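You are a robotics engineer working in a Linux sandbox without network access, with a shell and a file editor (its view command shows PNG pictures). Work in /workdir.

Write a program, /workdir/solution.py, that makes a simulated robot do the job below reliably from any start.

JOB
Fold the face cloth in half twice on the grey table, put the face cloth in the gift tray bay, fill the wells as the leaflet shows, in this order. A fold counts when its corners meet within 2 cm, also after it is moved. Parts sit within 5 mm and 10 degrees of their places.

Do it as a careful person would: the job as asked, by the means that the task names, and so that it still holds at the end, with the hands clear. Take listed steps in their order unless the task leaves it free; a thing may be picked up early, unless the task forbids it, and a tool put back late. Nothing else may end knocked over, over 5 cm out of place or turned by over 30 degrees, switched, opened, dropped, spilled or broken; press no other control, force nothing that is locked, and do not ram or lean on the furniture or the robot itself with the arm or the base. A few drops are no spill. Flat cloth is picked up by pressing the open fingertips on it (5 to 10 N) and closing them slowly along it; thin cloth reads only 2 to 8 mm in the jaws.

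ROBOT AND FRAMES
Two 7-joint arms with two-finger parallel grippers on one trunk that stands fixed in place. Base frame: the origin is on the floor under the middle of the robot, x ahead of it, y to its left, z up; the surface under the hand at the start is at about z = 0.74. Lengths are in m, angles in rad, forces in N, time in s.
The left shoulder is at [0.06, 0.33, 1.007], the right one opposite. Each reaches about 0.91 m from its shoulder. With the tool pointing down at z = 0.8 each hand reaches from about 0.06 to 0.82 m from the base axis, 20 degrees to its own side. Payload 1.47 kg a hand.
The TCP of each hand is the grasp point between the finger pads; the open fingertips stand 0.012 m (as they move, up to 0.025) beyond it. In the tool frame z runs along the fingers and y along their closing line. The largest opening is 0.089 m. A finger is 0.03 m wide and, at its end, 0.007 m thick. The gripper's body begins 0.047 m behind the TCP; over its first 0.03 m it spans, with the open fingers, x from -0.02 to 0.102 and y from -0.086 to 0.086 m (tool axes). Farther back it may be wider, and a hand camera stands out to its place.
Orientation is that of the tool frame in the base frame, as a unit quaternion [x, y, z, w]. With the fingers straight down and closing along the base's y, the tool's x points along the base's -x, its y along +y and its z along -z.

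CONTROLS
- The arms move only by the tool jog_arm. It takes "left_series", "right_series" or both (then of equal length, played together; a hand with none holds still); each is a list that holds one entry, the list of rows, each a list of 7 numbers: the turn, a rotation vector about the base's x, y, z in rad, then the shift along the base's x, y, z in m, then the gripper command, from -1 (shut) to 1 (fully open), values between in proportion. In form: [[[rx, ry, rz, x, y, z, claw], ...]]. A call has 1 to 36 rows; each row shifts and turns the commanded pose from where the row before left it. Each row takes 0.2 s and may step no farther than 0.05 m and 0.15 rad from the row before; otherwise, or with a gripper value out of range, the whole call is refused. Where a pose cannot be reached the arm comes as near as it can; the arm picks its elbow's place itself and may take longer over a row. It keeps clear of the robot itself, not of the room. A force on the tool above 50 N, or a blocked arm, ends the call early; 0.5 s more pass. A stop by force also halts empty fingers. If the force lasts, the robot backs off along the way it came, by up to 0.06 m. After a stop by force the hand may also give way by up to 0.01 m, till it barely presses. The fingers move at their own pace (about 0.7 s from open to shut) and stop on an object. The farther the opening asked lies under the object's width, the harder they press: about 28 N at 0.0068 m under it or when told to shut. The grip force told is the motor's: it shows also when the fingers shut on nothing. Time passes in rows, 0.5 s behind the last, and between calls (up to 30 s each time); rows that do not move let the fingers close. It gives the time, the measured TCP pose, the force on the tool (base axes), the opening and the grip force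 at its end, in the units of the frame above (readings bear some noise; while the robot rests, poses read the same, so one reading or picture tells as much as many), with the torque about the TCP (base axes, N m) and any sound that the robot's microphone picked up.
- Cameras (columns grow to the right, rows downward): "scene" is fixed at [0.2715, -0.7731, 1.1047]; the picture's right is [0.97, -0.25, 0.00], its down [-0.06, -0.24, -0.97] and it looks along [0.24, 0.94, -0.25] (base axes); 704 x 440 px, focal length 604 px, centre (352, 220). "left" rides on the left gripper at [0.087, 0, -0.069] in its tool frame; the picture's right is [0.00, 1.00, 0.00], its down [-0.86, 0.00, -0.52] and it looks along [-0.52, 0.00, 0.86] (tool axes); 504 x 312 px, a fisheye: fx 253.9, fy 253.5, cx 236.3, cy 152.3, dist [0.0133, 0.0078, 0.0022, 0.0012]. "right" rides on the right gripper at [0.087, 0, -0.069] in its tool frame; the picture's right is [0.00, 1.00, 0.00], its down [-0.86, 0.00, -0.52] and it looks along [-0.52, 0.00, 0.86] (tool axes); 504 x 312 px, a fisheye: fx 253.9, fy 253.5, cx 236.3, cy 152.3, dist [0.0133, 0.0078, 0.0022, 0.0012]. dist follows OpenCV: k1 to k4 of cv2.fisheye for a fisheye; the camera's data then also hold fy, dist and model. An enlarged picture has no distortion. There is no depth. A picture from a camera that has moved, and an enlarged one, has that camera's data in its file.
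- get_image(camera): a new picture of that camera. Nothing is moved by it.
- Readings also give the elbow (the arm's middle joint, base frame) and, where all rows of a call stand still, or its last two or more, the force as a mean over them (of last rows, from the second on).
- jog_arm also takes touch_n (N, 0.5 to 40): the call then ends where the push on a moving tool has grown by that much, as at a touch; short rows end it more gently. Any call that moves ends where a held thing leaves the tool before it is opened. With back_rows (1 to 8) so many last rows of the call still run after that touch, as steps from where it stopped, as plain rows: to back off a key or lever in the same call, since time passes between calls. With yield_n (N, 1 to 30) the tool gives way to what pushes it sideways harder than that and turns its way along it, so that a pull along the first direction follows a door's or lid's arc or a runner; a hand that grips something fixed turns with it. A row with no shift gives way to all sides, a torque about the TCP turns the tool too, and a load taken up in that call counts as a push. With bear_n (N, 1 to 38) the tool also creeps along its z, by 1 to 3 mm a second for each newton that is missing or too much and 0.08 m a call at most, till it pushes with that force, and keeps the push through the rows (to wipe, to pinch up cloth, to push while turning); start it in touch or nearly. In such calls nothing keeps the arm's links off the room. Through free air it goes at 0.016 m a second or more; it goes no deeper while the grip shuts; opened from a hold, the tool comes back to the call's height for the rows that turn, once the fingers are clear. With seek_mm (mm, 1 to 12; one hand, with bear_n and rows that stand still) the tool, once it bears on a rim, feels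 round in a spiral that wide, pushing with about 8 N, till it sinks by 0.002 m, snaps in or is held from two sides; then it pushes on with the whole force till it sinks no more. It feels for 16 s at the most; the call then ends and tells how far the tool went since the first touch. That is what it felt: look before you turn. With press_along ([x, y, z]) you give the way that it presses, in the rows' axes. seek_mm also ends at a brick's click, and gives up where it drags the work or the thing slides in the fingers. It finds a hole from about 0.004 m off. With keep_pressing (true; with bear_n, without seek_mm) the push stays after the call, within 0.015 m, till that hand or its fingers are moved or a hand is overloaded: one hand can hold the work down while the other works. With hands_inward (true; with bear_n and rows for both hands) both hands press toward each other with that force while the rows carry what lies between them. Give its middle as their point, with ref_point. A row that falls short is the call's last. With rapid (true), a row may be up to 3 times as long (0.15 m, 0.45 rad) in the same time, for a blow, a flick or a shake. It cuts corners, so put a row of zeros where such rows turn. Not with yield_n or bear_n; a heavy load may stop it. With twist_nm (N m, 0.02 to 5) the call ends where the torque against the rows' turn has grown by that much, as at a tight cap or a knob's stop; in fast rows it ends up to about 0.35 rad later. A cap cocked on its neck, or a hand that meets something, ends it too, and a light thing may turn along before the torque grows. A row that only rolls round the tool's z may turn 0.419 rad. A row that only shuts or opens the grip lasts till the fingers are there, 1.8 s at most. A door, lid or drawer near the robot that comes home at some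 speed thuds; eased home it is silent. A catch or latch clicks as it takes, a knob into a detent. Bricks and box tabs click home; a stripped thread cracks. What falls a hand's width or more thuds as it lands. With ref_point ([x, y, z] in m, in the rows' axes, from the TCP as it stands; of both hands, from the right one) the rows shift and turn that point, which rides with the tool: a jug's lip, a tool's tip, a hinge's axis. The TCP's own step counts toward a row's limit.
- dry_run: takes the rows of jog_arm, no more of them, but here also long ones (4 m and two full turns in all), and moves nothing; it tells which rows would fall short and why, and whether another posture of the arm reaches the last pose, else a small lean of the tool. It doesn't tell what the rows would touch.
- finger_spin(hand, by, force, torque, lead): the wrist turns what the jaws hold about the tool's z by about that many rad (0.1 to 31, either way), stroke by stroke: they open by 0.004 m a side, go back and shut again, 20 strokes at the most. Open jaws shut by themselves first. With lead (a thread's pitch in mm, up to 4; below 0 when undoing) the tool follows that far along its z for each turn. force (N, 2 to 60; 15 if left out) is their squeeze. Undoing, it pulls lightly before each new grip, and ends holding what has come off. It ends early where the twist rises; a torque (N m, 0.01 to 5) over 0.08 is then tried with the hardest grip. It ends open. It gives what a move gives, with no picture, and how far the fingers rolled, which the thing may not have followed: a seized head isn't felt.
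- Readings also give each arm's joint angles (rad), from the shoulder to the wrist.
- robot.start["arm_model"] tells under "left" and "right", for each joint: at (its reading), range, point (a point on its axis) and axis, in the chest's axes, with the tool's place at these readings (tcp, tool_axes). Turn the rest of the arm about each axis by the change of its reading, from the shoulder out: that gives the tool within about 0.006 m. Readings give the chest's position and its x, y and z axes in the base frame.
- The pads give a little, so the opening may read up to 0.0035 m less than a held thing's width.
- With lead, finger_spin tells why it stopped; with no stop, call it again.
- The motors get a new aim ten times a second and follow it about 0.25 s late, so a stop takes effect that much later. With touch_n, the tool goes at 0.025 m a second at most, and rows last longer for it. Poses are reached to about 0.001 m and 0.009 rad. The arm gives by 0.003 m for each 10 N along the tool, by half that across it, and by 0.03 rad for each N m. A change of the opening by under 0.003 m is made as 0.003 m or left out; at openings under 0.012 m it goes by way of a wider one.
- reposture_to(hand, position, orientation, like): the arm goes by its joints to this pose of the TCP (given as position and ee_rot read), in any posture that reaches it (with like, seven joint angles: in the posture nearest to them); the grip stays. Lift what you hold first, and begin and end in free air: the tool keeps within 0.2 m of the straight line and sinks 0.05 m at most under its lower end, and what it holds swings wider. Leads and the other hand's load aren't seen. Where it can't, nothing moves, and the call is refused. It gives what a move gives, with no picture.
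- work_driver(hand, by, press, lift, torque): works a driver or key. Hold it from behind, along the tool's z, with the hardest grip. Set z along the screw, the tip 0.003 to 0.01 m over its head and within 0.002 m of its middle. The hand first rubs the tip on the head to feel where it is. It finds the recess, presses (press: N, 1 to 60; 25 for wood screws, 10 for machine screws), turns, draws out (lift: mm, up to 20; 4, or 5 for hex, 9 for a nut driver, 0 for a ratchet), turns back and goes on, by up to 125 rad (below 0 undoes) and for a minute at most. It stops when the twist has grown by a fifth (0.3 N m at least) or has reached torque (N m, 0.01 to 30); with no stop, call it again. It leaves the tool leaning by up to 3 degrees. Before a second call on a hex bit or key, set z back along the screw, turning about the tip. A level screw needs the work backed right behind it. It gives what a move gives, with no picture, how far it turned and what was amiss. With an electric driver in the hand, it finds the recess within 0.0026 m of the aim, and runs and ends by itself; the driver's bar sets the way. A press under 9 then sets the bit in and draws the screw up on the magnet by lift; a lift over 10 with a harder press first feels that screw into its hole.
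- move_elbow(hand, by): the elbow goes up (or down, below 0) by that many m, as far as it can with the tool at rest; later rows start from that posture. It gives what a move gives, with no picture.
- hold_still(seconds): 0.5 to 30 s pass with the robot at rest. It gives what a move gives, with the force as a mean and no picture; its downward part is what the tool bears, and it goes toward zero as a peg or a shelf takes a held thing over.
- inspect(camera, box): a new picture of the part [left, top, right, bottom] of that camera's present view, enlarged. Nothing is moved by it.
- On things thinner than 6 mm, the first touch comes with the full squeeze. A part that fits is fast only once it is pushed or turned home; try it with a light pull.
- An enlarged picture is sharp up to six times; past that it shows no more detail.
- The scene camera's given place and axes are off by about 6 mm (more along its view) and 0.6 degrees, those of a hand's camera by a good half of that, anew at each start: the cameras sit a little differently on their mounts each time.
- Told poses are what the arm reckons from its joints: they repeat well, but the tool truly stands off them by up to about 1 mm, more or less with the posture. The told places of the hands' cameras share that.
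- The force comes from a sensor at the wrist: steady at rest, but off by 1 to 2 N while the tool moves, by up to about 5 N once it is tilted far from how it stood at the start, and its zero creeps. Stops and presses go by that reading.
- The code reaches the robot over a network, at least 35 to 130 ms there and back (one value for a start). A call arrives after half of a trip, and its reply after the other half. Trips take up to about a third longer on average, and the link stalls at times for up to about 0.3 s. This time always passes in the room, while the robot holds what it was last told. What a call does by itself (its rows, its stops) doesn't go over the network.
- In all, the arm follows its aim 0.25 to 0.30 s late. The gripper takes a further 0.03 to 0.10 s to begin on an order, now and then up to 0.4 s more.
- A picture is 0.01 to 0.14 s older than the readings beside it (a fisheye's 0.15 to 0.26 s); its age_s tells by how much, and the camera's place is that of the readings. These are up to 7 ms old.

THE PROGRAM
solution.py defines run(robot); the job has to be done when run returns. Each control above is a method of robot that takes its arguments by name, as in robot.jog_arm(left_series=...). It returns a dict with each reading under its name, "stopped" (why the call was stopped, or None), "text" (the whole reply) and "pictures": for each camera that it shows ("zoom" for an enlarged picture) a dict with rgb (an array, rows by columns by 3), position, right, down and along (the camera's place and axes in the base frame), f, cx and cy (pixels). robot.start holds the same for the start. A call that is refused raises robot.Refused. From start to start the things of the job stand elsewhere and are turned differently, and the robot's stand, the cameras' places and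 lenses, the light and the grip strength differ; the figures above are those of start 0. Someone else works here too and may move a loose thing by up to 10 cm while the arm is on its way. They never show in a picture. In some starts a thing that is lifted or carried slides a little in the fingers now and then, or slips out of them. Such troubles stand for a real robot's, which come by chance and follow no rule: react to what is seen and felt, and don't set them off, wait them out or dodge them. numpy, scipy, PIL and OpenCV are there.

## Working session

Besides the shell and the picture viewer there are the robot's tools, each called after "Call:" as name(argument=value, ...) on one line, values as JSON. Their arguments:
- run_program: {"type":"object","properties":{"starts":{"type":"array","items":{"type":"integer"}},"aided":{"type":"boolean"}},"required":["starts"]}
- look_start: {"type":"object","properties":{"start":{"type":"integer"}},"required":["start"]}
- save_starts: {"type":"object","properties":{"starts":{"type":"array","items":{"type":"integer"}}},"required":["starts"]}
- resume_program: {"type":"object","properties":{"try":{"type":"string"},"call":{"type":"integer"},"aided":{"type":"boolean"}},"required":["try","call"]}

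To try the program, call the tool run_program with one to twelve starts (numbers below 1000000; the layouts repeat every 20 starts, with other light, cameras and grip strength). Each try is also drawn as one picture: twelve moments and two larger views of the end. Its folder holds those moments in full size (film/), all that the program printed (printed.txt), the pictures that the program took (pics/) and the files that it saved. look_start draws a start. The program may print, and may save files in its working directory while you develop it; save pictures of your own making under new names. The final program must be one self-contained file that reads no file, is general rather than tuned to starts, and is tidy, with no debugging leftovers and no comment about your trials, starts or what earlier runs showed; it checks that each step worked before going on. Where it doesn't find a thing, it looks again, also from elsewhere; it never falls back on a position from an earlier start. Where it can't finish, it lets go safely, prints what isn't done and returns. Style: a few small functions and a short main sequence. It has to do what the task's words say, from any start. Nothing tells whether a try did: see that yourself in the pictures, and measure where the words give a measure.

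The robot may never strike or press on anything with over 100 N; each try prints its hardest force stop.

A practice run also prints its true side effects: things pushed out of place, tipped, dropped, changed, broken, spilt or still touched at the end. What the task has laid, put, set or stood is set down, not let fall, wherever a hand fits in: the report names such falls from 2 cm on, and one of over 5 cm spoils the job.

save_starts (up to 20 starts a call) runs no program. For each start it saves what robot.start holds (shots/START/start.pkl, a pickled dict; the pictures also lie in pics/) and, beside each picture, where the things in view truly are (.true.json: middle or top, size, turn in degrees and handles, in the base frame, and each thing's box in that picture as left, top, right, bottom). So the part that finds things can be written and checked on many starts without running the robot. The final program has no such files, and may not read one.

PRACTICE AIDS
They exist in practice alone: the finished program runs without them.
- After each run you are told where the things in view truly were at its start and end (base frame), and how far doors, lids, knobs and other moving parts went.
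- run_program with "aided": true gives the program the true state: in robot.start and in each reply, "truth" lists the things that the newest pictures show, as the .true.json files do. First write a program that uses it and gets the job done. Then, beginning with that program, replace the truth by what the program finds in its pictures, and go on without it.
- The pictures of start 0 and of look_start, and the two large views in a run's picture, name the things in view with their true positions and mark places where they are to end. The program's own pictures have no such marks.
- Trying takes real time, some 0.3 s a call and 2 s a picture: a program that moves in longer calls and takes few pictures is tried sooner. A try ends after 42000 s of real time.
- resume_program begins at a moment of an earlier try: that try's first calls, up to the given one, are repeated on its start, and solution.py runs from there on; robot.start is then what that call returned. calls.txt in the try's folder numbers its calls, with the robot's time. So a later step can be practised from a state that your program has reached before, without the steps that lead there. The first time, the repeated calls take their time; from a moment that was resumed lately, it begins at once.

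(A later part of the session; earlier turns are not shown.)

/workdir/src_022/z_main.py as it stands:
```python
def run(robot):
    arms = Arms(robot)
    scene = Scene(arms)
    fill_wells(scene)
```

```bash
cd /workdir; ls; wc -l src/*.py; cat solution.py
```

```text
__pycache__
build.sh
calib013.pkl
dev.py
lg.sh
lib.py
mont.py
old_carry.txt
pics
pp.py
prog.py
runs
see.py
shots
snaps.py
solution.py
src
src_021
src_022
src_023
start0
sub.py
t1.py
t10.py
t11.py
t12.py
t13.py
t14.py
t15.py
t16.py
t17.py
t18.py
t19.py
t2.py
t20.py
t21.py
t22.py
t3.py
t4.py
t5.py
t6.py
t7.py
t8.py
t8h.py
t9.py
tops.py
tsee.py
v
views.py
viz.py
  143 src/a_head.py
  107 src/b_arms.py
  117 src/c_see.py
  186 src/d_scene.py
  202 src/e_parts.py
  285 src/e_stray.py
  409 src/f_cloth.py
   55 src/z_main.py
 1504 total
import sys; sys.path.insert(0,'/workdir')
import prog as P, dev
from dev import *
def shuffle(spy,scene,n):
    arms=scene.arms
    for k in range(n):
        well=P.WELLS[6+k%5]; parts=[p for p in scene.parts if p.kind==well.kind]
        if not parts: continue
        part=parts[0]; xy=P.on_tray(scene.tray,well.at)
        lean=max(P.least_lean("right",xy,P.FLOOR+.03,0),P.least_lean("right",part.at,P.TABLE+.03,P.outward("right",part.at)))
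        foot=P.pick(scene,part,lean)
        if foot is None or not P.carry(scene,well.shape,foot,xy,P.tool(0,lean)):
            if foot is not None: P.let_go(arms,well.shape)
            P.attempt(arms,P.tidy_up,scene)
        elif not P.set_down(scene,well.kind,foot): P.attempt(arms,P.tidy_up,scene)
def run(robot):
    spy=Spy(robot); s=start_no(); keep_pictures(P,spy); watch_cloth(P,spy); watch_strays(P,spy); spy.held=True; spy.cap=800
    try:
        arms=P.Arms(spy); scene=P.Scene(arms)
        arms.look('right',np.r_[scene.tray[:2]+[.22,.12],.87],0,.42,.3,75,50); log('leaflet',spy.n); arms.travel(right=P.REST['right'])
        P.look_at_cloth(scene,scene.tray[:2]+[-.08,.39],90); arms.travel(left=P.REST['left'])
        shuffle(spy,scene,10)
        P.fill_wells(scene)
    except Cap: log('CAP')
    report(P,spy)
```

```bash
cd /workdir; cat src/a_head.py src/b_arms.py
```

```text
"""Folds the face cloth twice, lays it in the gift tray's bay and fills the wells.

Lengths are in m and angles in degrees, in the base frame. Everything is found with the hand cameras.
"""
from collections import namedtuple
from contextlib import suppress
from itertools import permutations

import cv2
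import numpy as np
from scipy.ndimage import gaussian_filter1d, maximum_filter1d
from scipy.optimize import least_squares
from scipy.spatial import KDTree
from scipy.spatial.transform import Rotation

MM = 0.001
TABLE = 0.74
UP = np.array([0.0, 0.0, 1.0])
OPEN = 0.0888
SHOULDER = {"left": np.array([0.06, 0.33, 1.007]), "right": np.array([0.06, -0.33, 1.007])}

# width and height of a part, radius of the circle that its top shows, and how far down the fingers take it
Shape = namedtuple("Shape", "width height top grip")
SOAP = Shape(0.038, 0.025, 0.0178, 0.0105)
VIAL = Shape(0.025, 0.068, 0.0085, 0.044)
BALM = Shape(0.018, 0.064, 0.009, 0.040)
SOAP_HUES = {"red": -5, "orange": 16, "yellow": 50, "green": 130, "blue": 221, "purple": 257}

# The tray's frame lies amid the six large wells, with y toward the bay. The wells are in the leaflet's order.
Well = namedtuple("Well", "kind shape at")
WELLS = [
    Well("red", SOAP, (-0.060, 0.0275)), Well("orange", SOAP, (0.0, 0.0275)), Well("yellow", SOAP, (0.060, 0.0275)),
    Well("green", SOAP, (-0.060, -0.0275)), Well("blue", SOAP, (0.0, -0.0275)), Well("purple", SOAP, (0.060, -0.0275)),
    Well("vial", VIAL, (0.074, -0.0767)), Well("vial", VIAL, (0.034, -0.0767)),
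    Well("balm", BALM, (-0.004, -0.0767)), Well("balm", BALM, (-0.040, -0.0767)), Well("balm", BALM, (-0.076, -0.0767)),
]
SHAPES = {well.kind: well.shape for well in WELLS}
TRAY_MIDDLE, TRAY_HALF = (0.0, 0.0715), (0.1, 0.175)
BAY_MIDDLE = (0.0, 0.149)
FLOOR, FOAM, WALL = TABLE + 0.004, TABLE + 0.016, TABLE + 0.024


class Trouble(Exception):
    """A step cannot be done."""


# ---------------------------------------------------------------- geometry

def unit(v):
    return v / np.linalg.norm(v, axis=-1, keepdims=True)


def dist(a, b):
    return np.linalg.norm(np.subtract(a, b), axis=-1)


def heading(v):
    return np.degrees(np.arctan2(v[1], v[0]))


def toward(angle):
    return np.stack([np.cos(np.radians(angle)), np.sin(np.radians(angle))], -1)


def wrap(angle):
    return (angle + 180) % 360 - 180


def cross(a, b):
    return a[..., 0] * b[..., 1] - a[..., 1] * b[..., 0]


def at_height(xy, z):
    xy = np.asarray(xy, float)
    return np.concatenate([xy, np.full(xy.shape[:-1] + (1,), z)], -1)


def on_tray(tray, local):
    """Base-frame place of points given in the frame of a tray (x, y, angle)."""
    local = np.asarray(local, float)
    return tray[:2] + local[..., :1] * toward(tray[2]) + local[..., 1:] * toward(tray[2] + 90)


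def off_tray(tray, xy):
    """How far points lie outside the tray; below 0 inside it."""
    d = xy - on_tray(tray, TRAY_MIDDLE)
    return np.maximum(abs(d @ toward(tray[2])) - TRAY_HALF[0], abs(d @ toward(tray[2] + 90)) - TRAY_HALF[1])


def rims(radius, length, axis=UP):
    """Points on the two ends of a cylinder, from its middle."""
    ring = Rotation.align_vectors(axis, UP)[0].apply(at_height(radius * toward(np.arange(0, 360, 30.0)), 0))
    return np.r_[ring - length / 2 * axis, ring + length / 2 * axis]


def tool(facing, lean=0.0, roll=0.0):
    """Fingers down, the camera toward `facing`; the fingers swung that way by `lean`, and to its right by `roll`."""
    return Rotation.from_euler("ZYX", [facing, -lean, -roll], degrees=True).as_matrix() @ np.diag([1.0, -1.0, -1.0])


def facing_and_lean(turn):
    return np.array([wrap(heading(-turn[:2, 1]) - 90), np.degrees(np.arctan2(turn[2, 0], -turn[2, 2]))])


def tip_length(opening):
    """How far the fingertips stand beyond the TCP: they swing on links as the jaws move."""
    return np.sqrt(0.055 ** 2 - (opening / 2 - 0.0089) ** 2) - 0.030


def tips_at(xy, z, turn, opening=0.01):
    """The TCP that puts the middle of the fingertips over xy and their lowest edge at height z."""
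    return at_height(xy, z + 0.015 * abs(turn[2, 0])) - turn[:, 2] * tip_length(opening)


def in_reach(hand, tcp, turn, spare=0.0):
    wrist = tcp - 0.247 * turn[:, 2] - SHOULDER[hand]
    along = wrist @ turn[:, 2]
    return np.hypot(along, np.linalg.norm(wrist - along * turn[:, 2]) - 0.076) < 0.617 - spare


def least_lean(hand, xy, z, facing):
    """The least lean with which the fingertips reach a place, or 90."""
    for lean in range(75):
        turn = tool(facing, lean)
        if in_reach(hand, tips_at(xy, z, turn), turn):
            return lean
    return 90


def outward(hand, xy):
    return heading(xy[:2] - SHOULDER[hand][:2])


def within_reach(hand, via, point, spare=0.0):
    """A Via swung about a point toward the shoulder, no farther than is needed to reach it."""
    for angle in np.radians(np.arange(0, 50, 2)):
        swing = Rotation.from_rotvec(angle * at_height(toward(outward(hand, point) - 90), 0)).as_matrix()
        swung = Via(point + swing @ (via.tcp - point), swing @ via.turn, via.opening)
        if in_reach(hand, swung.tcp, swung.turn, spare):
            break
    return swung


# ---------------------------------------------------------------- arms and cameras

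# A point of a hand's way; what is None stays as it is.
Via = namedtuple("Via", "tcp turn opening", defaults=(None, None, None))
REST = {"left": Via((0.36, 0.46, 1.05), tool(10, 10)), "right": Via((0.45, -0.43, 1.1), tool(-10, 10))}
MIDDLE_FACING = {"left": -60, "right": 50}


class Arms:
    def __init__(self, robot):
        self.robot, self.now = robot, robot.start
        self.asked = {hand: min(self.width(hand), OPEN) for hand in SHOULDER}
        self.mount = {hand: np.zeros(6) for hand in SHOULDER}
        self.lens = {}
        for hand in SHOULDER:
            picture, (tcp, turn) = robot.start["pictures"][hand], self.pose(hand)
            self.lens[hand] = dict(picture, position=(np.array(picture["position"]) - tcp) @ turn,
                                   axes=turn.T @ camera_axes(picture), cast=colour_cast(picture["rgb"]))

    def pose(self, hand):
        return np.array(self.now[hand + "_position"]), Rotation.from_quat(self.now[hand + "_ee_rot"]).as_matrix()

    def width(self, hand):
        return self.now[hand + "_width"]

    def move(self, ways, step=0.045, swing=0.14, **options):
        """Takes each hand along its list of Vias, together. Tells whether the call was stopped."""
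        state = {hand: Via(*self.pose(hand), self.asked[hand]) for hand in ways}
        rows = {hand: [] for hand in ways}
        for vias in zip(*ways.values()):
            legs = {}
            for hand, via in zip(ways, vias):
                old = state[hand]
                new = state[hand] = Via(*(o if n is None else n for o, n in zip(old, via)))
                legs[hand] = np.r_[Rotation.from_matrix(new.turn @ old.turn.T).as_rotvec(), np.subtract(new.tcp, old.tcp)]
            count = 1 + int(max(max(dist(leg[:3], 0) / swing, dist(leg[3:], 0) / step) for leg in legs.values()))
            for hand, leg in legs.items():
                rows[hand] += [[*leg / count, state[hand].opening / OPEN * 2 - 1]] * count
        for first in range(0, len(rows[hand]), 36):
            series = {hand + "_series": [np.array(rows[hand][first:first + 36]).tolist()] for hand in ways}
            self.now = self.robot.jog_arm(**series, **options)
            if self.now["stopped"]:
                break
        self.asked.update({hand: state[hand].opening for hand in ways})
        return bool(self.now["stopped"])

    def glide(self, ways):
        """A brisk move through free air. The wrist turns the way that keeps it off its stop."""
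        legs = {hand: [self.halfway(hand, via), via, Via()] for hand, via in ways.items()}
        if self.move(legs, step=0.08, swing=0.3, rapid=True):
            raise Trouble("a hand was stopped on its way: " + self.now["stopped"])

    def halfway(self, hand, via):
        tcp, turn = self.pose(hand)
        goal = Via(*(o if n is None else n for o, n in zip((tcp, turn, None), via)))
        facings, leans = np.transpose([facing_and_lean(turn), facing_and_lean(goal.turn)])
        facings = wrap(facings - MIDDLE_FACING[hand]) + MIDDLE_FACING[hand]
        return Via((tcp + goal.tcp) / 2, tool(facings.mean(), leans.mean()), via.opening)

    def arrived(self, hand, via):
        tcp, turn = self.pose(hand)
        return dist(tcp, via.tcp) < 0.015 and (via.turn is None or dist(turn, via.turn).max() < 0.1)

    def approach(self, ways):
        """Brings hands to their Vias; an arm that gets stuck goes on in another posture. Tells whether they got there."""
        self.glide(ways)
        for hand, via in ways.items():
            if not self.arrived(hand, via):
                self.reposture(hand, via)
                self.glide({hand: via})
        return all(self.arrived(hand, via) for hand, via in ways.items())

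    def travel(self, **ways):
        if not self.approach(ways):
            raise Trouble("a hand cannot reach its place")

    def reposture(self, hand, via):
        """Backs off and goes above a Via, or else to rest, in the posture from which the arm stretches out freely."""
        (tcp, turn), side = self.pose(hand), np.sign(SHOULDER[hand][1])
        self.glide({hand: Via(tcp + 0.08 * unit(SHOULDER[hand] + UP - tcp))})
        high = Via(at_height(via.tcp[:2], max(via.tcp[2], TABLE + 0.17)), turn if via.turn is None else via.turn)
        for goal in (within_reach(hand, high, high.tcp, 0.02), REST[hand]):
            with suppress(self.robot.Refused):
                self.now = self.robot.reposture_to(hand=hand, position=list(goal.tcp), like=[-side, 0.5, side, 2, 0, 1, 0],
                                                   orientation=Rotation.from_matrix(goal.turn).as_quat().tolist())
                return

    def picture(self, hand, point, radius):
        """An undistorted picture of what lies within about `radius` of a point."""
        (tcp, turn), lens = self.pose(hand), self.lens[hand]
        ray = ((point - tcp) @ turn - lens["position"]) @ lens["axes"]
        middle = np.array([lens["cx"], lens["cy"]]) + lens["f"] * np.arccos(unit(ray)[2]) * unit(ray[:2])
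        half = lens["f"] * np.arctan(radius / dist(ray, 0))
        size = np.array(lens["rgb"].shape[1::-1])
        box = np.r_[np.clip(middle - half, 0, size - 40), np.clip(middle + half, 40, size)]
        picture = self.robot.inspect(camera=hand, box=[int(v) for v in box])["pictures"]["zoom"]
        picture = dict(picture, hand=hand, axes=camera_axes(picture), body=turn @ lens["axes"],
                       rgb=without_cast(picture["rgb"], lens["cast"]))
        return without_fingers(remounted(picture, self.mount[hand]), tcp, turn, self.width(hand))

    def look(self, hand, point, facing, distance, radius, lean=22, slant=0, aside=0):
        """A picture of a point. The line of sight is `slant` off straight down toward `facing`, and `aside` to its right."""
        turn, camera = tool(facing, lean), point - distance * tool(facing, slant, aside)[:, 2]
        self.approach({hand: within_reach(hand, Via(camera - turn @ self.lens[hand]["position"], turn), point, 0.012)})
        return self.picture(hand, point, radius)
```

```bash
cd /workdir; cat src/e_parts.py src/z_main.py
```

```text
# ---------------------------------------------------------------- moving the parts

def finger_points(turn, opening):
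    """Points on the fingers, from the middle of their tips."""
    return [[x, side * (opening / 2 + out * (0.007 + 0.45 * up)), -up]
            for x in (-0.015, 0, 0.015) for side in (-1, 1) for out in (0, 1) for up in np.arange(0, 0.07, 0.015)] @ turn.T


def hand_points(shape, turn, opening):
    """Points on the fingers and on the rim of the part between them, from the middle of the part's foot."""
    tips = (shape.height - shape.grip + 0.015 * turn[2, 0]) * UP
    return tips + finger_points(turn, opening), at_height(shape.width / 2 * toward(np.arange(0, 360, 30.0)), 0)


def best_facing(scene, part, lean, opening):
    """The facing that reaches a part and leaves the fingers most room beside the other parts and the tray."""
    def merit(facing):
        turn = tool(facing, lean)
        room = scene.room(at_height(part.at, TABLE) + hand_points(SHAPES[part.kind], turn, opening)[0], part)
        reached = in_reach("right", tips_at(part.at, TABLE + SHAPES[part.kind].height, turn), turn)
        return reached + min(room, 0.012) - 3e-5 * abs(facing)
    return max(range(-70, 121, 10), key=merit)


def sight_part(scene, part, facing):
    """Where a part stands exactly, seen from straight above; None if it is not there."""
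    shape = SHAPES[part.kind]
    top = TABLE + shape.height
    picture = scene.arms.look("right", at_height(part.at, top), facing, CLOSE, 0.06)
    xy = grid(part.at, 0.045)
    if shape is SOAP:
        seen = peaks(roundness([picture], xy, top, shape.top), xy, 0.3)
    else:
        seen = [p.at for p in find_parts([picture], xy, 0.3) if p.kind == part.kind]
    for at in seen:
        if dist(at, part.at) < 0.012:
            exact = circle(picture, at, top - 0.012 * (shape is VIAL), shape.width / 2 - 0.7 * MM * (shape is SOAP))
            return at if exact is None else exact
    return None


def holds(arms, shape):
    return 0.6 * shape.width < arms.width("right") < shape.width + 0.004


def pick(scene, part, lean):
    """Takes a part with the right hand. Gives the place of its foot in the tool frame, or None."""
    arms, shape = scene.arms, SHAPES[part.kind]
    opening = arms.asked["right"] = shape.width + 0.014
    facing = best_facing(scene, part, lean, opening)
    turn = tool(facing, lean)
    at = sight_part(scene, part, facing)
    scene.parts = [p for p in scene.parts if p is not part]
    if at is None:
        return None
    grasp = tips_at(at + 0.006 * turn[2, 0] * toward(facing), TABLE + shape.height - shape.grip, turn, shape.width)
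    above = Via(at_height(grasp[:2], TABLE + 0.115), turn)
    arms.travel(right=above)
    arms.move({"right": [Via(grasp + (shape.grip + 0.006) * UP), Via()]})
    if not arms.move({"right": [Via(grasp, turn)]}, touch_n=4):
        arms.move({"right": [Via(grasp, turn, 0.0), Via()]})
        if holds(arms, shape):
            tcp, turn = arms.pose("right")
            return (at_height(at, TABLE) - tcp) @ turn * [1, 0, 1]
    arms.move({"right": [Via(opening=opening), above]})
    scene.lost = at
    return None


def foot_at(foot, xy, z, turn):
    return Via(at_height(xy, z) - turn @ foot, turn)


def foot_place(arms, foot):
    tcp, turn = arms.pose("right")
    return tcp + turn @ foot


def low_route(scene, points, start, end):
    """The lowest way past all else for a load; `points` are on the load and the fingers, a set for each step."""
    share = np.linspace(0, 1, len(points))[:, None]
    routes = []
    for bend in np.arange(-0.1, 0.11, 0.02):
        for skew in (0.6, 1, 1.7):
            line = start + share * (end - start) + bend * np.sin(np.pi * share ** skew) * toward(heading(end - start) + 90)
            tops = [np.where(beside < 0.008, top, TABLE - 0.004) for beside, top in scene.obstacles(line[:, None] + points[..., :2])]
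            z = maximum_filter1d((np.max(tops, 0) - points[..., 2]).max(1), 3) + 0.01
            cost = dist(line[1:], line[:-1]) @ (z[1:] - TABLE + 0.02) + (line[1:-1, 0] < scene.edge + 0.05).sum() * MM
            routes.append((cost, np.c_[line, z]))
    return min(routes, key=lambda route: route[0])[1]


def follow(scene, shape, foot, way):
    """Moves the held part along a way. Tells whether it is still held; if not, notes where it was lost."""
    arms, end = scene.arms, way[-1]
    stopped = arms.move({"right": [*way, Via()]}, step=0.03)
    if not stopped and not arms.arrived("right", end):
        arms.travel(right=Via(end.tcp + 0.08 * UP, end.turn))
        stopped = arms.move({"right": [end, Via()]}, step=0.03)
    if stopped or not holds(arms, shape):
        scene.lost = foot_place(arms, foot)[:2]
        return False
    return True


def turns_to(arms, turn, count):
    return [tool(*angles) for angles in np.linspace(facing_and_lean(arms.pose("right")[1]), facing_and_lean(turn), count)]


def carry(scene, shape, foot, xy, turn):
    """Brings the held part low over xy, where a slip does least harm. Tells whether it is still held."""
    start = foot_place(scene.arms, foot)[:2]
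    turns = turns_to(scene.arms, turn, 5 + int(dist(start, xy) / 0.022))
    route = low_route(scene, np.array([np.vstack(hand_points(shape, t, shape.width)) for t in turns]), start, xy)
    return follow(scene, shape, foot, [foot_at(foot, place[:2], place[2], t) for place, t in zip([route[0], *route], [turns[0], *turns])])


def let_go(arms, shape):
    tcp, _ = arms.pose("right")
    arms.move({"right": [Via(opening=shape.width + 0.007), Via(), Via(at_height(tcp[:2], TABLE + 0.12))]})


def free_spot(scene, kind, near, lean, zone=None):
    """A roomy place for a part, out of a zone and not far from `near`; and the facing with which to set it down there."""
    xy = grid((scene.edge + 0.1, scene.tray[1] + 0.17), (0.065, 0.26))[::4, ::4].reshape(-1, 2)
    room = np.min([beside for beside, _ in scene.obstacles(xy)], 0)
    usable = (dist(xy, SHOULDER["right"][:2]) < 0.68 + 0.004 * lean) & (zone is None or zone(xy, SHAPES[kind]) > 0.006)
    spot = xy[(usable + np.minimum(room, 0.045) - 0.03 * dist(xy, near)).argmax()]
    return spot, best_facing(scene, Part(kind, spot), lean, SHAPES[kind].width + 0.007)


def set_down(scene, kind, foot, zone=None):
    """Stands the held part on a free spot of the table. Tells whether it got there."""
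    arms, shape = scene.arms, SHAPES[kind]
    lean = facing_and_lean(arms.pose("right")[1])[1]
    xy, facing = free_spot(scene, kind, foot_place(arms, foot)[:2], lean, zone)
    arrived = carry(scene, shape, foot, xy, tool(facing, lean))
    if arrived:
        arms.move({"right": [foot_at(foot, xy, TABLE - 0.006, tool(facing, lean))]}, touch_n=3)
        scene.parts.append(Part(kind, xy))
    let_go(arms, shape)
    return arrived


def in_way(scene, zone):
    """The parts within a zone. A zone is a function that tells how far out of it a shape stands at some places."""
    return [part for part in scene.parts if zone(part.at, SHAPES[part.kind]) < 0]


def clear_away(scene, zone):
    """Moves the parts out of a zone. Tells whether all went well."""
    for part in sorted(in_way(scene, zone), key=lambda part: part.at[1]):
        foot = pick(scene, part, max(10, least_lean("right", part.at, TABLE + 0.03, outward("right", part.at))))
        if foot is None or not set_down(scene, part.kind, foot, zone):
            return False
    return True


def sight_well(scene, well, facing):
    """Where an empty well lies exactly, after bringing the tray's place up to date; None if it is not seen there."""
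    picture = scene.arms.look("right", at_height(on_tray(scene.tray, well.at), FOAM), facing, CLOSE, 0.13)
    tray = find_tray(picture, scene.tray, 0.025, scene.filled)
    if tray is None:
        return None
    scene.tray = tray
    return circle(picture, on_tray(tray, well.at), *well_circle(well, False))


def insert(arms, foot, xy, turn):
    """Lowers the held part into a well, feeling for it if it meets the rim. Tells whether it is in."""
    arms.move({"right": [foot_at(foot, xy, FOAM + 0.01, turn), Via()]}, step=0.02)
    miss = xy - foot_place(arms, foot)[:2]
    tcp, turn = arms.pose("right")
    over = tcp + at_height(miss, -0.002)
    arms.move({"right": [Via(over, turn), Via(over - (FOAM + 0.01 - FLOOR) * UP)]}, touch_n=3)
    if foot_place(arms, foot)[2] > FLOOR + 0.005:
        feel = {"seek_mm": 5} if foot_place(arms, foot)[2] > FOAM - 0.002 else {}
        arms.move({"right": [Via()] * 4}, bear_n=6, press_along=[0, 0, -1], **feel)
    return foot_place(arms, foot)[2] < FLOOR + 0.007


def fill(scene, well):
    """One attempt to bring a part into its well. Tells whether it is in."""
    arms, facing = scene.arms, (scene.tray[2] + 90) % 180 - 90
    parts = [p for p in scene.parts if p.kind == well.kind]
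    xy = sight_well(scene, well, facing) if parts else None
    if xy is None:
        return False
    part = min(parts, key=lambda p: dist(p.at, xy))
    lean = max(least_lean("right", xy, FLOOR + 0.03, facing),
               least_lean("right", part.at, TABLE + 0.03, outward("right", part.at)))
    foot = pick(scene, part, lean)
    if foot is None:
        return False
    arrived = carry(scene, well.shape, foot, xy, tool(facing, lean))
    if arrived and not (insert(arms, foot, xy, tool(facing, lean)) and holds(arms, well.shape)):
        set_down(scene, well.kind, foot)
        return False
    let_go(arms, well.shape)
    scene.filled += [well] * arrived
    return arrived


# ---------------------------------------------------------------- the job

PATIENCE = 2400  # s; after that no more is spent on mishaps


def let_go_safely(arms):
    """Lowers what the hands hold till it rests, opens them and lifts them clear."""
    for hand in SHOULDER:
        if arms.asked[hand] == 0:
            arms.move({hand: [Via(at_height(arms.pose(hand)[0][:2], TABLE + 0.035))]}, touch_n=3)
            release(arms, [hand], max(0.04, arms.width(hand) + 0.01))
    for hand in SHOULDER:
        tcp, _ = arms.pose(hand)
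        arms.move({hand: [Via(at_height(tcp[:2], max(tcp[2], TABLE + 0.2)))]})
    arms.move({hand: [arms.halfway(hand, REST[hand]), REST[hand]] for hand in SHOULDER})


def attempt(arms, step, *arguments):
    """Runs a step. If it runs into trouble, says so, lets go safely and gives None."""
    try:
        return step(*arguments)
    except (Trouble, arms.robot.Refused) as trouble:
        print(f"{step.__name__}: {trouble}")
        let_go_safely(arms)
        return None


def fill_wells(scene):
    """Fills the wells in the leaflet's order, tidying up after each mishap, and checks them all at the end."""
    failures = dict.fromkeys(WELLS, 0)
    for _ in range(3):
        for well in WELLS:
            while well not in scene.filled and failures[well] < 5 and not attempt(scene.arms, fill, scene, well):
                failures[well] += 1
                if scene.arms.now["time"] < PATIENCE:
                    attempt(scene.arms, tidy_up, scene)
        attempt(scene.arms, scene.note_wells)
        if len(scene.filled) == len(WELLS):
            return


def run(robot):
    arms = Arms(robot)
    scene = attempt(arms, Scene, arms) or attempt(arms, Scene, arms)
    if scene is None:
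        return print("Not done: nothing was begun, as the table could not be surveyed.")
    if not any(attempt(arms, cloth_into_bay, scene) for _ in range(2)):
        print("Not done: the face cloth does not lie folded in the bay.")
    fill_wells(scene)
    for well in WELLS:
        if well not in scene.filled:
            print(f"Not done: a well lacks its part ({well.kind}).")
    let_go_safely(arms)
```

```bash
cd /workdir; cat src/c_see.py src/d_scene.py
```

```text
# ---------------------------------------------------------------- pictures

def camera_axes(picture):
    return np.array([picture["right"], picture["down"], picture["along"]], float).T


def colour_cast(rgb):
    """The tint that a camera gives to grey things, from a wide view of the mostly grey room."""
    rgb = rgb[(rgb.min(2) > 40) & (rgb.max(2) < 240)].astype(np.float32)
    tint = rgb / rgb.mean(1, keepdims=True)
    cast = np.median(tint, 0)
    for _ in range(3):
        cast = np.median(tint[dist(tint, cast) < 0.12], 0)
    return cast


def without_cast(rgb, cast):
    return np.minimum(cv2.GaussianBlur(rgb.astype(np.float32), (0, 0), 1.0) / cast, 255 / cast.max())


def without(picture, bodies):
    """The picture with nan where it shows some convex bodies, each given by points."""
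    hidden = np.zeros(picture["rgb"].shape[:2], np.uint8)
    for body in bodies:
        cv2.fillConvexPoly(hidden, cv2.convexHull(np.clip(pixels(picture, body), -2e4, 2e4).astype(np.int32)), 1)
    return dict(picture, rgb=np.where(hidden[..., None], np.float32("nan"), picture["rgb"]))


def without_fingers(picture, tcp, turn, opening):
    finger = np.array([[x, opening / 2 + y, tip_length(opening) - back] for x in (-0.02, 0.02)
                       for back, y in ((-0.004, -0.004), (-0.004, 0.012), (0.06, -0.004), (0.06, 0.04))])
    return without(picture, [tcp + (finger * [1, side, 1]) @ turn.T for side in (-1, 1)])


def remounted(picture, error):
    """The picture with its camera shifted and turned on the mount by `error`."""
    body = picture["body"]
    return dict(picture, position=picture["position"] + body @ error[:3],
                axes=Rotation.from_rotvec(body @ error[3:]).as_matrix() @ picture["axes"])


def pixels(picture, points):
    seen = (points - picture["position"]) @ picture["axes"]
    return picture["f"] * seen[..., :2] / np.maximum(seen[..., 2:], 1e-4) + [picture["cx"], picture["cy"]]


def places(picture, uv, z):
    rays = at_height((uv - [picture["cx"], picture["cy"]]) / picture["f"], 1.0) @ picture["axes"].T
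    return (picture["position"] + rays * (z - picture["position"][2]) / rays[..., 2:])[..., :2]


def colours(picture, xy, z):
    """The colours seen at a sheet of points at height z; nan outside the picture."""
    uv = pixels(picture, at_height(xy, z)).astype(np.float32)
    return cv2.remap(picture["rgb"], uv[..., 0], uv[..., 1], cv2.INTER_LINEAR, borderValue=(np.nan,) * 3)


def grid(middle, half):
    low, high = np.subtract(middle, half), np.add(middle, half)
    return np.stack(np.meshgrid(*(np.arange(a, b, MM) for a, b in zip(low, high)), indexing="ij"), -1)


def roundness(pictures, xy, z, radius):
    """For each point of a grid, how well (up to 1) the pictures show a level circle round it at height z."""
    total, count = 0, 0
    for picture in pictures:
        dx, dy = np.gradient(colours(picture, xy, z), axis=(0, 1))
        edge = ((dx + 1j * dy) ** 2).sum(2)
        count, edge = count + np.isfinite(edge), np.nan_to_num(edge)
        total = total + edge / (abs(edge) + 60)
    edge = total / np.maximum(count, min(2, len(pictures)))
    span = np.arange(-int(radius / MM) - 4, int(radius / MM) + 5)
    offset = span[:, None] + 1j * span
    ring = np.exp(-0.5 * ((abs(offset) - radius / MM) / 1.1) ** 2)
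    ring = ring / ring.sum() * np.exp(2j * np.angle(offset))
    return cv2.filter2D(edge.real, -1, ring.real) + cv2.filter2D(edge.imag, -1, ring.imag)


def tints(pictures, xy, z):
    """Hue, saturation and brightness that each picture shows at a grid of points at height z."""
    seen = [colours(picture, xy, z) for picture in pictures]
    return [(np.isfinite(rgb[..., 0]), *cv2.split(cv2.cvtColor(np.nan_to_num(rgb), cv2.COLOR_RGB2HSV))) for rgb in seen]


def share(sheets, radius, test):
    """For each point of the grid, the share of a ring round it whose tints pass a test."""
    passed = sum(shown & test(*hsv) for shown, *hsv in sheets) / np.maximum(sum(shown for shown, *_ in sheets), min(2, len(sheets)))
    span = np.arange(-20, 21)
    ring = np.exp(-0.5 * (abs(span[:, None] + 1j * span) - radius / MM) ** 2)
    return cv2.filter2D(passed, -1, ring / ring.sum())


def peaks(score, xy, least):
    top = (score >= cv2.dilate(score, np.ones((25, 25)))) & (score > least)
    return xy[top][np.argsort(-score[top])]


def circle(picture, middle, z, radius):
    """The exact middle of a level circle near `middle`, from where the colour round it ends; or None."""
    rays = toward(np.arange(0, 360, 6.0))
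    radii = np.arange(radius + 4 * MM, radius - 4 * MM, -0.2 * MM)
    terms = np.c_[rays, np.ones(len(rays))]
    for _ in range(3):
        seen = np.log(colours(picture, middle + rays[:, None] * radii[:, None], z) + 10)
        if np.isnan(seen).any():
            return None
        change = dist(seen, seen[:, :5].mean(1, keepdims=True))
        edge = radii[(change > np.minimum(0.5 * change.max(1, keepdims=True), 0.3)).argmax(1)]
        kept = np.ones(len(rays), bool)
        for _ in range(4):
            fit = np.linalg.lstsq(terms[kept], edge[kept], rcond=None)[0]
            miss = abs(terms @ fit - edge)
            kept = miss < max(0.5 * MM, 2 * np.median(miss))
        middle = middle + fit[:2]
    return middle if np.median(miss) < 0.2 * MM + 0.03 * radius and abs(fit[2] - radius) < 2 * MM else None


# ---------------------------------------------------------------- tray, table and parts

Part = namedtuple("Part", "kind at")
CLOSE = 0.2  # parts and wells are sighted from the same distance, so that what is left of the camera's error cancels


def well_circle(well, filled):
    """Height and radius of the circle that a well shows: its rim, or the top of its part."""
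    return (FLOOR + well.shape.height, well.shape.top) if filled else (FOAM, well.shape.width / 2 + 0.7 * MM)


def find_tray(picture, near, within, filled=()):
    """The tray's (x, y, angle) from the pattern of its wells, or None. Given a rough angle, half of them will do."""
    xy = grid(near[:2], within + 0.12)
    circles = [well_circle(well, well in filled) for well in WELLS]
    scores = {c: roundness([picture], xy, *c) for c in set(circles)}
    lenient = {c: cv2.dilate(score, np.ones((3, 3))) for c, score in scores.items()}
    local = np.array([well.at for well in WELLS])
    angles = np.arange(0, 360, 1.5) if len(near) == 2 else near[2] + np.arange(-30, 31, 1.0)
    needed = 10 if len(near) == 2 else 5
    best, tray = 0, None
    for anchor in (1, 4):
        offsets = local - local[anchor]
        turned = offsets[:, :1, None] * toward(angles) + offsets[:, 1:, None] * toward(angles + 90)
        for start in peaks(scores[circles[anchor]], xy, 0.25)[:20]:
            cells = np.clip(np.rint((start + turned - xy[0, 0]) / MM).astype(int), 0, np.array(xy.shape[:2]) - 1)
            seen = np.array([lenient[c][cell[:, 0], cell[:, 1]] for c, cell in zip(circles, cells)])
            fits = seen.mean(0) * ((seen > 0.3).sum(0) >= needed)
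            angle = angles[fits.argmax()]
            origin = on_tray(np.r_[start, angle], -local[anchor])
            if fits.max() > best and abs(origin - near[:2]).max() < within:
                best, tray = fits.max(), np.r_[origin, wrap(angle)]
    return tray


def search_tray(arms, filled=()):
    for spot in ((0.62, -0.1), (0.55, 0.1), (0.55, -0.35), (0.7, -0.2), (0.4, -0.1)):
        picture = arms.look("right", at_height(spot, FOAM), 0, 0.42, 0.28, lean=30, slant=10)
        tray = find_tray(picture, spot, 0.22, filled)
        if tray is not None:
            return tray
    raise Trouble("the gift tray was not found")


def calibrate(arms, pictures, tray):
    """Finds how each camera really sits on its mount, from the wells' rims seen from several sides."""
    sightings = []
    for picture in pictures:
        seen = find_tray(picture, tray, 0.025)
        for well in WELLS if seen is not None else []:
            middle = circle(picture, on_tray(seen, well.at), *well_circle(well, False))
            if middle is not None:
                sightings.append((picture, well.at, pixels(picture, at_height(middle, FOAM))))

    def misfit(x):
        error = {"left": x[:6], "right": x[6:12]}
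        misses = [pixels(remounted(p, error[p["hand"]]), at_height(on_tray(x[12:15], at), FOAM + x[15])) - uv
                  for p, at, uv in sightings]
        return np.r_[np.ravel(misses) / 0.5, x[:12] / np.tile([0.003] * 3 + [0.005] * 3, 2), x[15] / (0.5 * MM)]

    x = np.r_[np.zeros(12), tray, 0]
    for loss in ("soft_l1", "cauchy"):
        x = least_squares(misfit, x, loss=loss, f_scale=2, x_scale="jac").x
    arms.mount = {"left": x[:6], "right": x[6:12]}
    return x[12:15]


def front_edge(pictures, tray, nearest):
    """The x of the table's front edge: the straight border just before the nearest part that all pictures agree on."""
    xy = grid((nearest - 0.04, tray[1] + 0.15), (0.04, 0.25))
    steps = [abs(np.gradient(np.log(colours(p, xy, TABLE).mean(2) + 10), axis=0)) for p in pictures]
    strength = np.ma.median(np.ma.median(np.ma.masked_invalid(steps), axis=2), axis=0).filled(0)
    return xy[gaussian_filter1d(strength, 1.5).argmax(), 0, 0]


def is_brown(hue, saturation, brightness):
    return (abs(wrap(hue - 15)) < 18) & (saturation > 0.3) & (brightness < 180)


def is_soap(kind, hue, saturation):
    return (abs(wrap(hue - SOAP_HUES[kind])) < 12) & (saturation > 0.3)


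def find_parts(pictures, xy, least=0.42, ground=TABLE):
    """The upright parts within a grid, the clearest first: round tops of the right colour, or a vial's brown shoulder."""
    soap, balm = (roundness(pictures, xy, ground + shape.height, shape.top) for shape in (SOAP, BALM))
    sides = tints(pictures, xy, ground + 0.018)
    scores = {kind: soap * (share(sides, 0.016, lambda h, s, v: is_soap(kind, h, s)) > 0.4) for kind in SOAP_HUES}
    tops = tints(pictures, xy, ground + 0.066)
    scores["balm"] = balm * (share(tops, 0.005, lambda h, s, v: (s < 0.2) & (v > 120)) > 0.75)
    shoulders = tints(pictures, xy, ground + 0.044)
    on, beside = (share(shoulders, radius, is_brown) for radius in (0.0105, 0.018))
    scores["vial"] = (1.5 * on - beside) * share(tops, 0.005, lambda h, s, v: (s < 0.25) | (v < 50))
    found = [(score[tuple(np.rint((at - xy[0, 0]) / MM).astype(int))] + (kind != "balm"), Part(kind, at))
             for kind, score in scores.items() for at in peaks(score, xy, least)]
    parts = []
    for _, part in sorted(found, key=lambda item: -item[0]):
        if all(dist(part.at, p.at) > (SHAPES[part.kind].width + SHAPES[p.kind].width) / 2 - 3 * MM for p in parts):
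            parts.append(part)
    return parts


class Scene:
    """What is known of the table: tray, front edge, cloth, standing and fallen parts, filled wells, and where a part was lost."""

    def __init__(self, arms):
        self.arms, self.filled, self.fallen, self.lost, self.cloth = arms, [], [], None, np.zeros((1, 2))
        arms.travel(left=REST["left"]._replace(opening=OPEN), right=Via(arms.pose("right")[0] + 0.03 * UP, None, OPEN))
        self.tray = search_tray(arms)
        pictures = self.overview()
        wells = at_height(on_tray(self.tray, (0, -0.02)), FOAM)
        close = [arms.look("right", wells, facing, CLOSE, 0.13) for facing in (90, 0, -90)]
        arms.travel(right=REST["right"])
        between = at_height(self.tray[:2] + [-0.08, 0.1], FOAM)
        pictures += [arms.look("left", between, facing, 0.42, 0.28, 35, 15) for facing in (-90, -10)]
        arms.travel(left=REST["left"])
        self.tray = calibrate(arms, pictures + close, self.tray)
        pictures = [remounted(picture, arms.mount[picture["hand"]]) for picture in pictures]
        self.front = self.tray[:2] + [-0.13, 0.17]
        self.note_parts(pictures)
        self.edge = front_edge(pictures, self.tray, min([part.at[0] for part in self.parts] + [self.tray[0] - 0.2]))

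    def overview(self):
        """Three pictures of the table before the tray, from different sides."""
        views = (((-0.17, 0.20), 0, 22, 5), ((-0.17, 0.08), 170, 8, -20), ((-0.16, 0.02), 80, 22, 5))
        return [self.arms.look("right", at_height(self.tray[:2] + shift, TABLE), facing, 0.4, 0.28, lean, slant)
                for shift, facing, lean, slant in views]

    def all_round(self, xy):
        """Three slanting pictures of a place. Near the robot the hand keeps to the side."""
        facing = outward("right", xy) if xy[0] > 0.5 else 75
        return [self.arms.look("right", at_height(xy, FOAM), facing, 0.28, 0.13, slant + 17, slant, aside)
                for slant, aside in ((-10, -24), (24, 0), (-10, 24))]

    def missing(self):
        """The kinds of the parts that neither stand on the table nor sit in their wells."""
        kinds = [well.kind for well in WELLS if well not in self.filled]
        for part in self.parts:
            kinds.remove(part.kind)
        return kinds

    def note_parts(self, pictures):
        self.parts = []
        for part in find_parts(pictures, grid(self.front, (0.2, 0.38))):
            if part.kind in self.missing() and off_tray(self.tray, part.at) > 0:
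                self.parts.append(part)

    def note_tray(self):
        self.arms.asked["right"] = OPEN
        picture = self.arms.look("right", at_height(self.tray[:2], FOAM), 0, 0.36, 0.24, 26, 5)
        tray = find_tray(picture, self.tray, 0.12, self.filled)
        self.tray = search_tray(self.arms, self.filled) if tray is None else tray

    def note_wells(self):
        """Sees which wells hold their part. One that was not put in by hand has to show its top clearly in place."""
        middle = on_tray(self.tray, (0, -0.03))
        pictures = self.all_round(middle)
        seen = find_parts(pictures, grid(middle, 0.13), 0.3, FLOOR)

        def holds_part(well):
            at = on_tray(self.tray, well.at)
            sharp = roundness(pictures, grid(at, 0.03), *well_circle(well, True))[28:33, 28:33].max() > 0.65
            return any(part.kind == well.kind and dist(part.at, at) < 0.008 for part in seen) and (sharp or well in self.filled)
        self.filled = [well for well in WELLS if holds_part(well)]

    def note_cloth(self, outline):
        middle = outline.mean(0)
        self.cloth = np.vstack([middle + scale * (outline[::20] - middle) for scale in (0.85, 0.5, 0.15)])

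    def standing(self, but=None):
        """Place, radius and top of each part, loose or in its well."""
        parts = [(p.at, SHAPES[p.kind], TABLE) for p in self.parts if p is not but]
        parts += [(on_tray(self.tray, well.at), well.shape, FLOOR) for well in self.filled]
        return [(at, shape.width / 2, ground + shape.height) for at, shape, ground in parts]

    def obstacles(self, xy, but=None):
        """For each thing on the table, how far the places lie beside it, and the height of its top."""
        off, cloth = off_tray(self.tray, xy), KDTree(self.cloth).query(xy)[0] - 0.015
        things = [(off, FOAM), (np.maximum(off, -off - 0.004), WALL), (cloth, TABLE + 0.04)]
        things += [(dist(xy, stray.middle[:2]) - 0.035, stray.middle[2] + 0.03) for stray in self.fallen]
        return things + [(dist(xy, at) - radius, top) for at, radius, top in self.standing(but)]

    def room(self, points, but=None):
        """The least gap between a set of points in space and the things on the table."""
        gaps = [np.maximum(beside, points[..., 2] - top) for beside, top in self.obstacles(points[..., :2], but)]
        return np.min(gaps, 0).min(-1)
```

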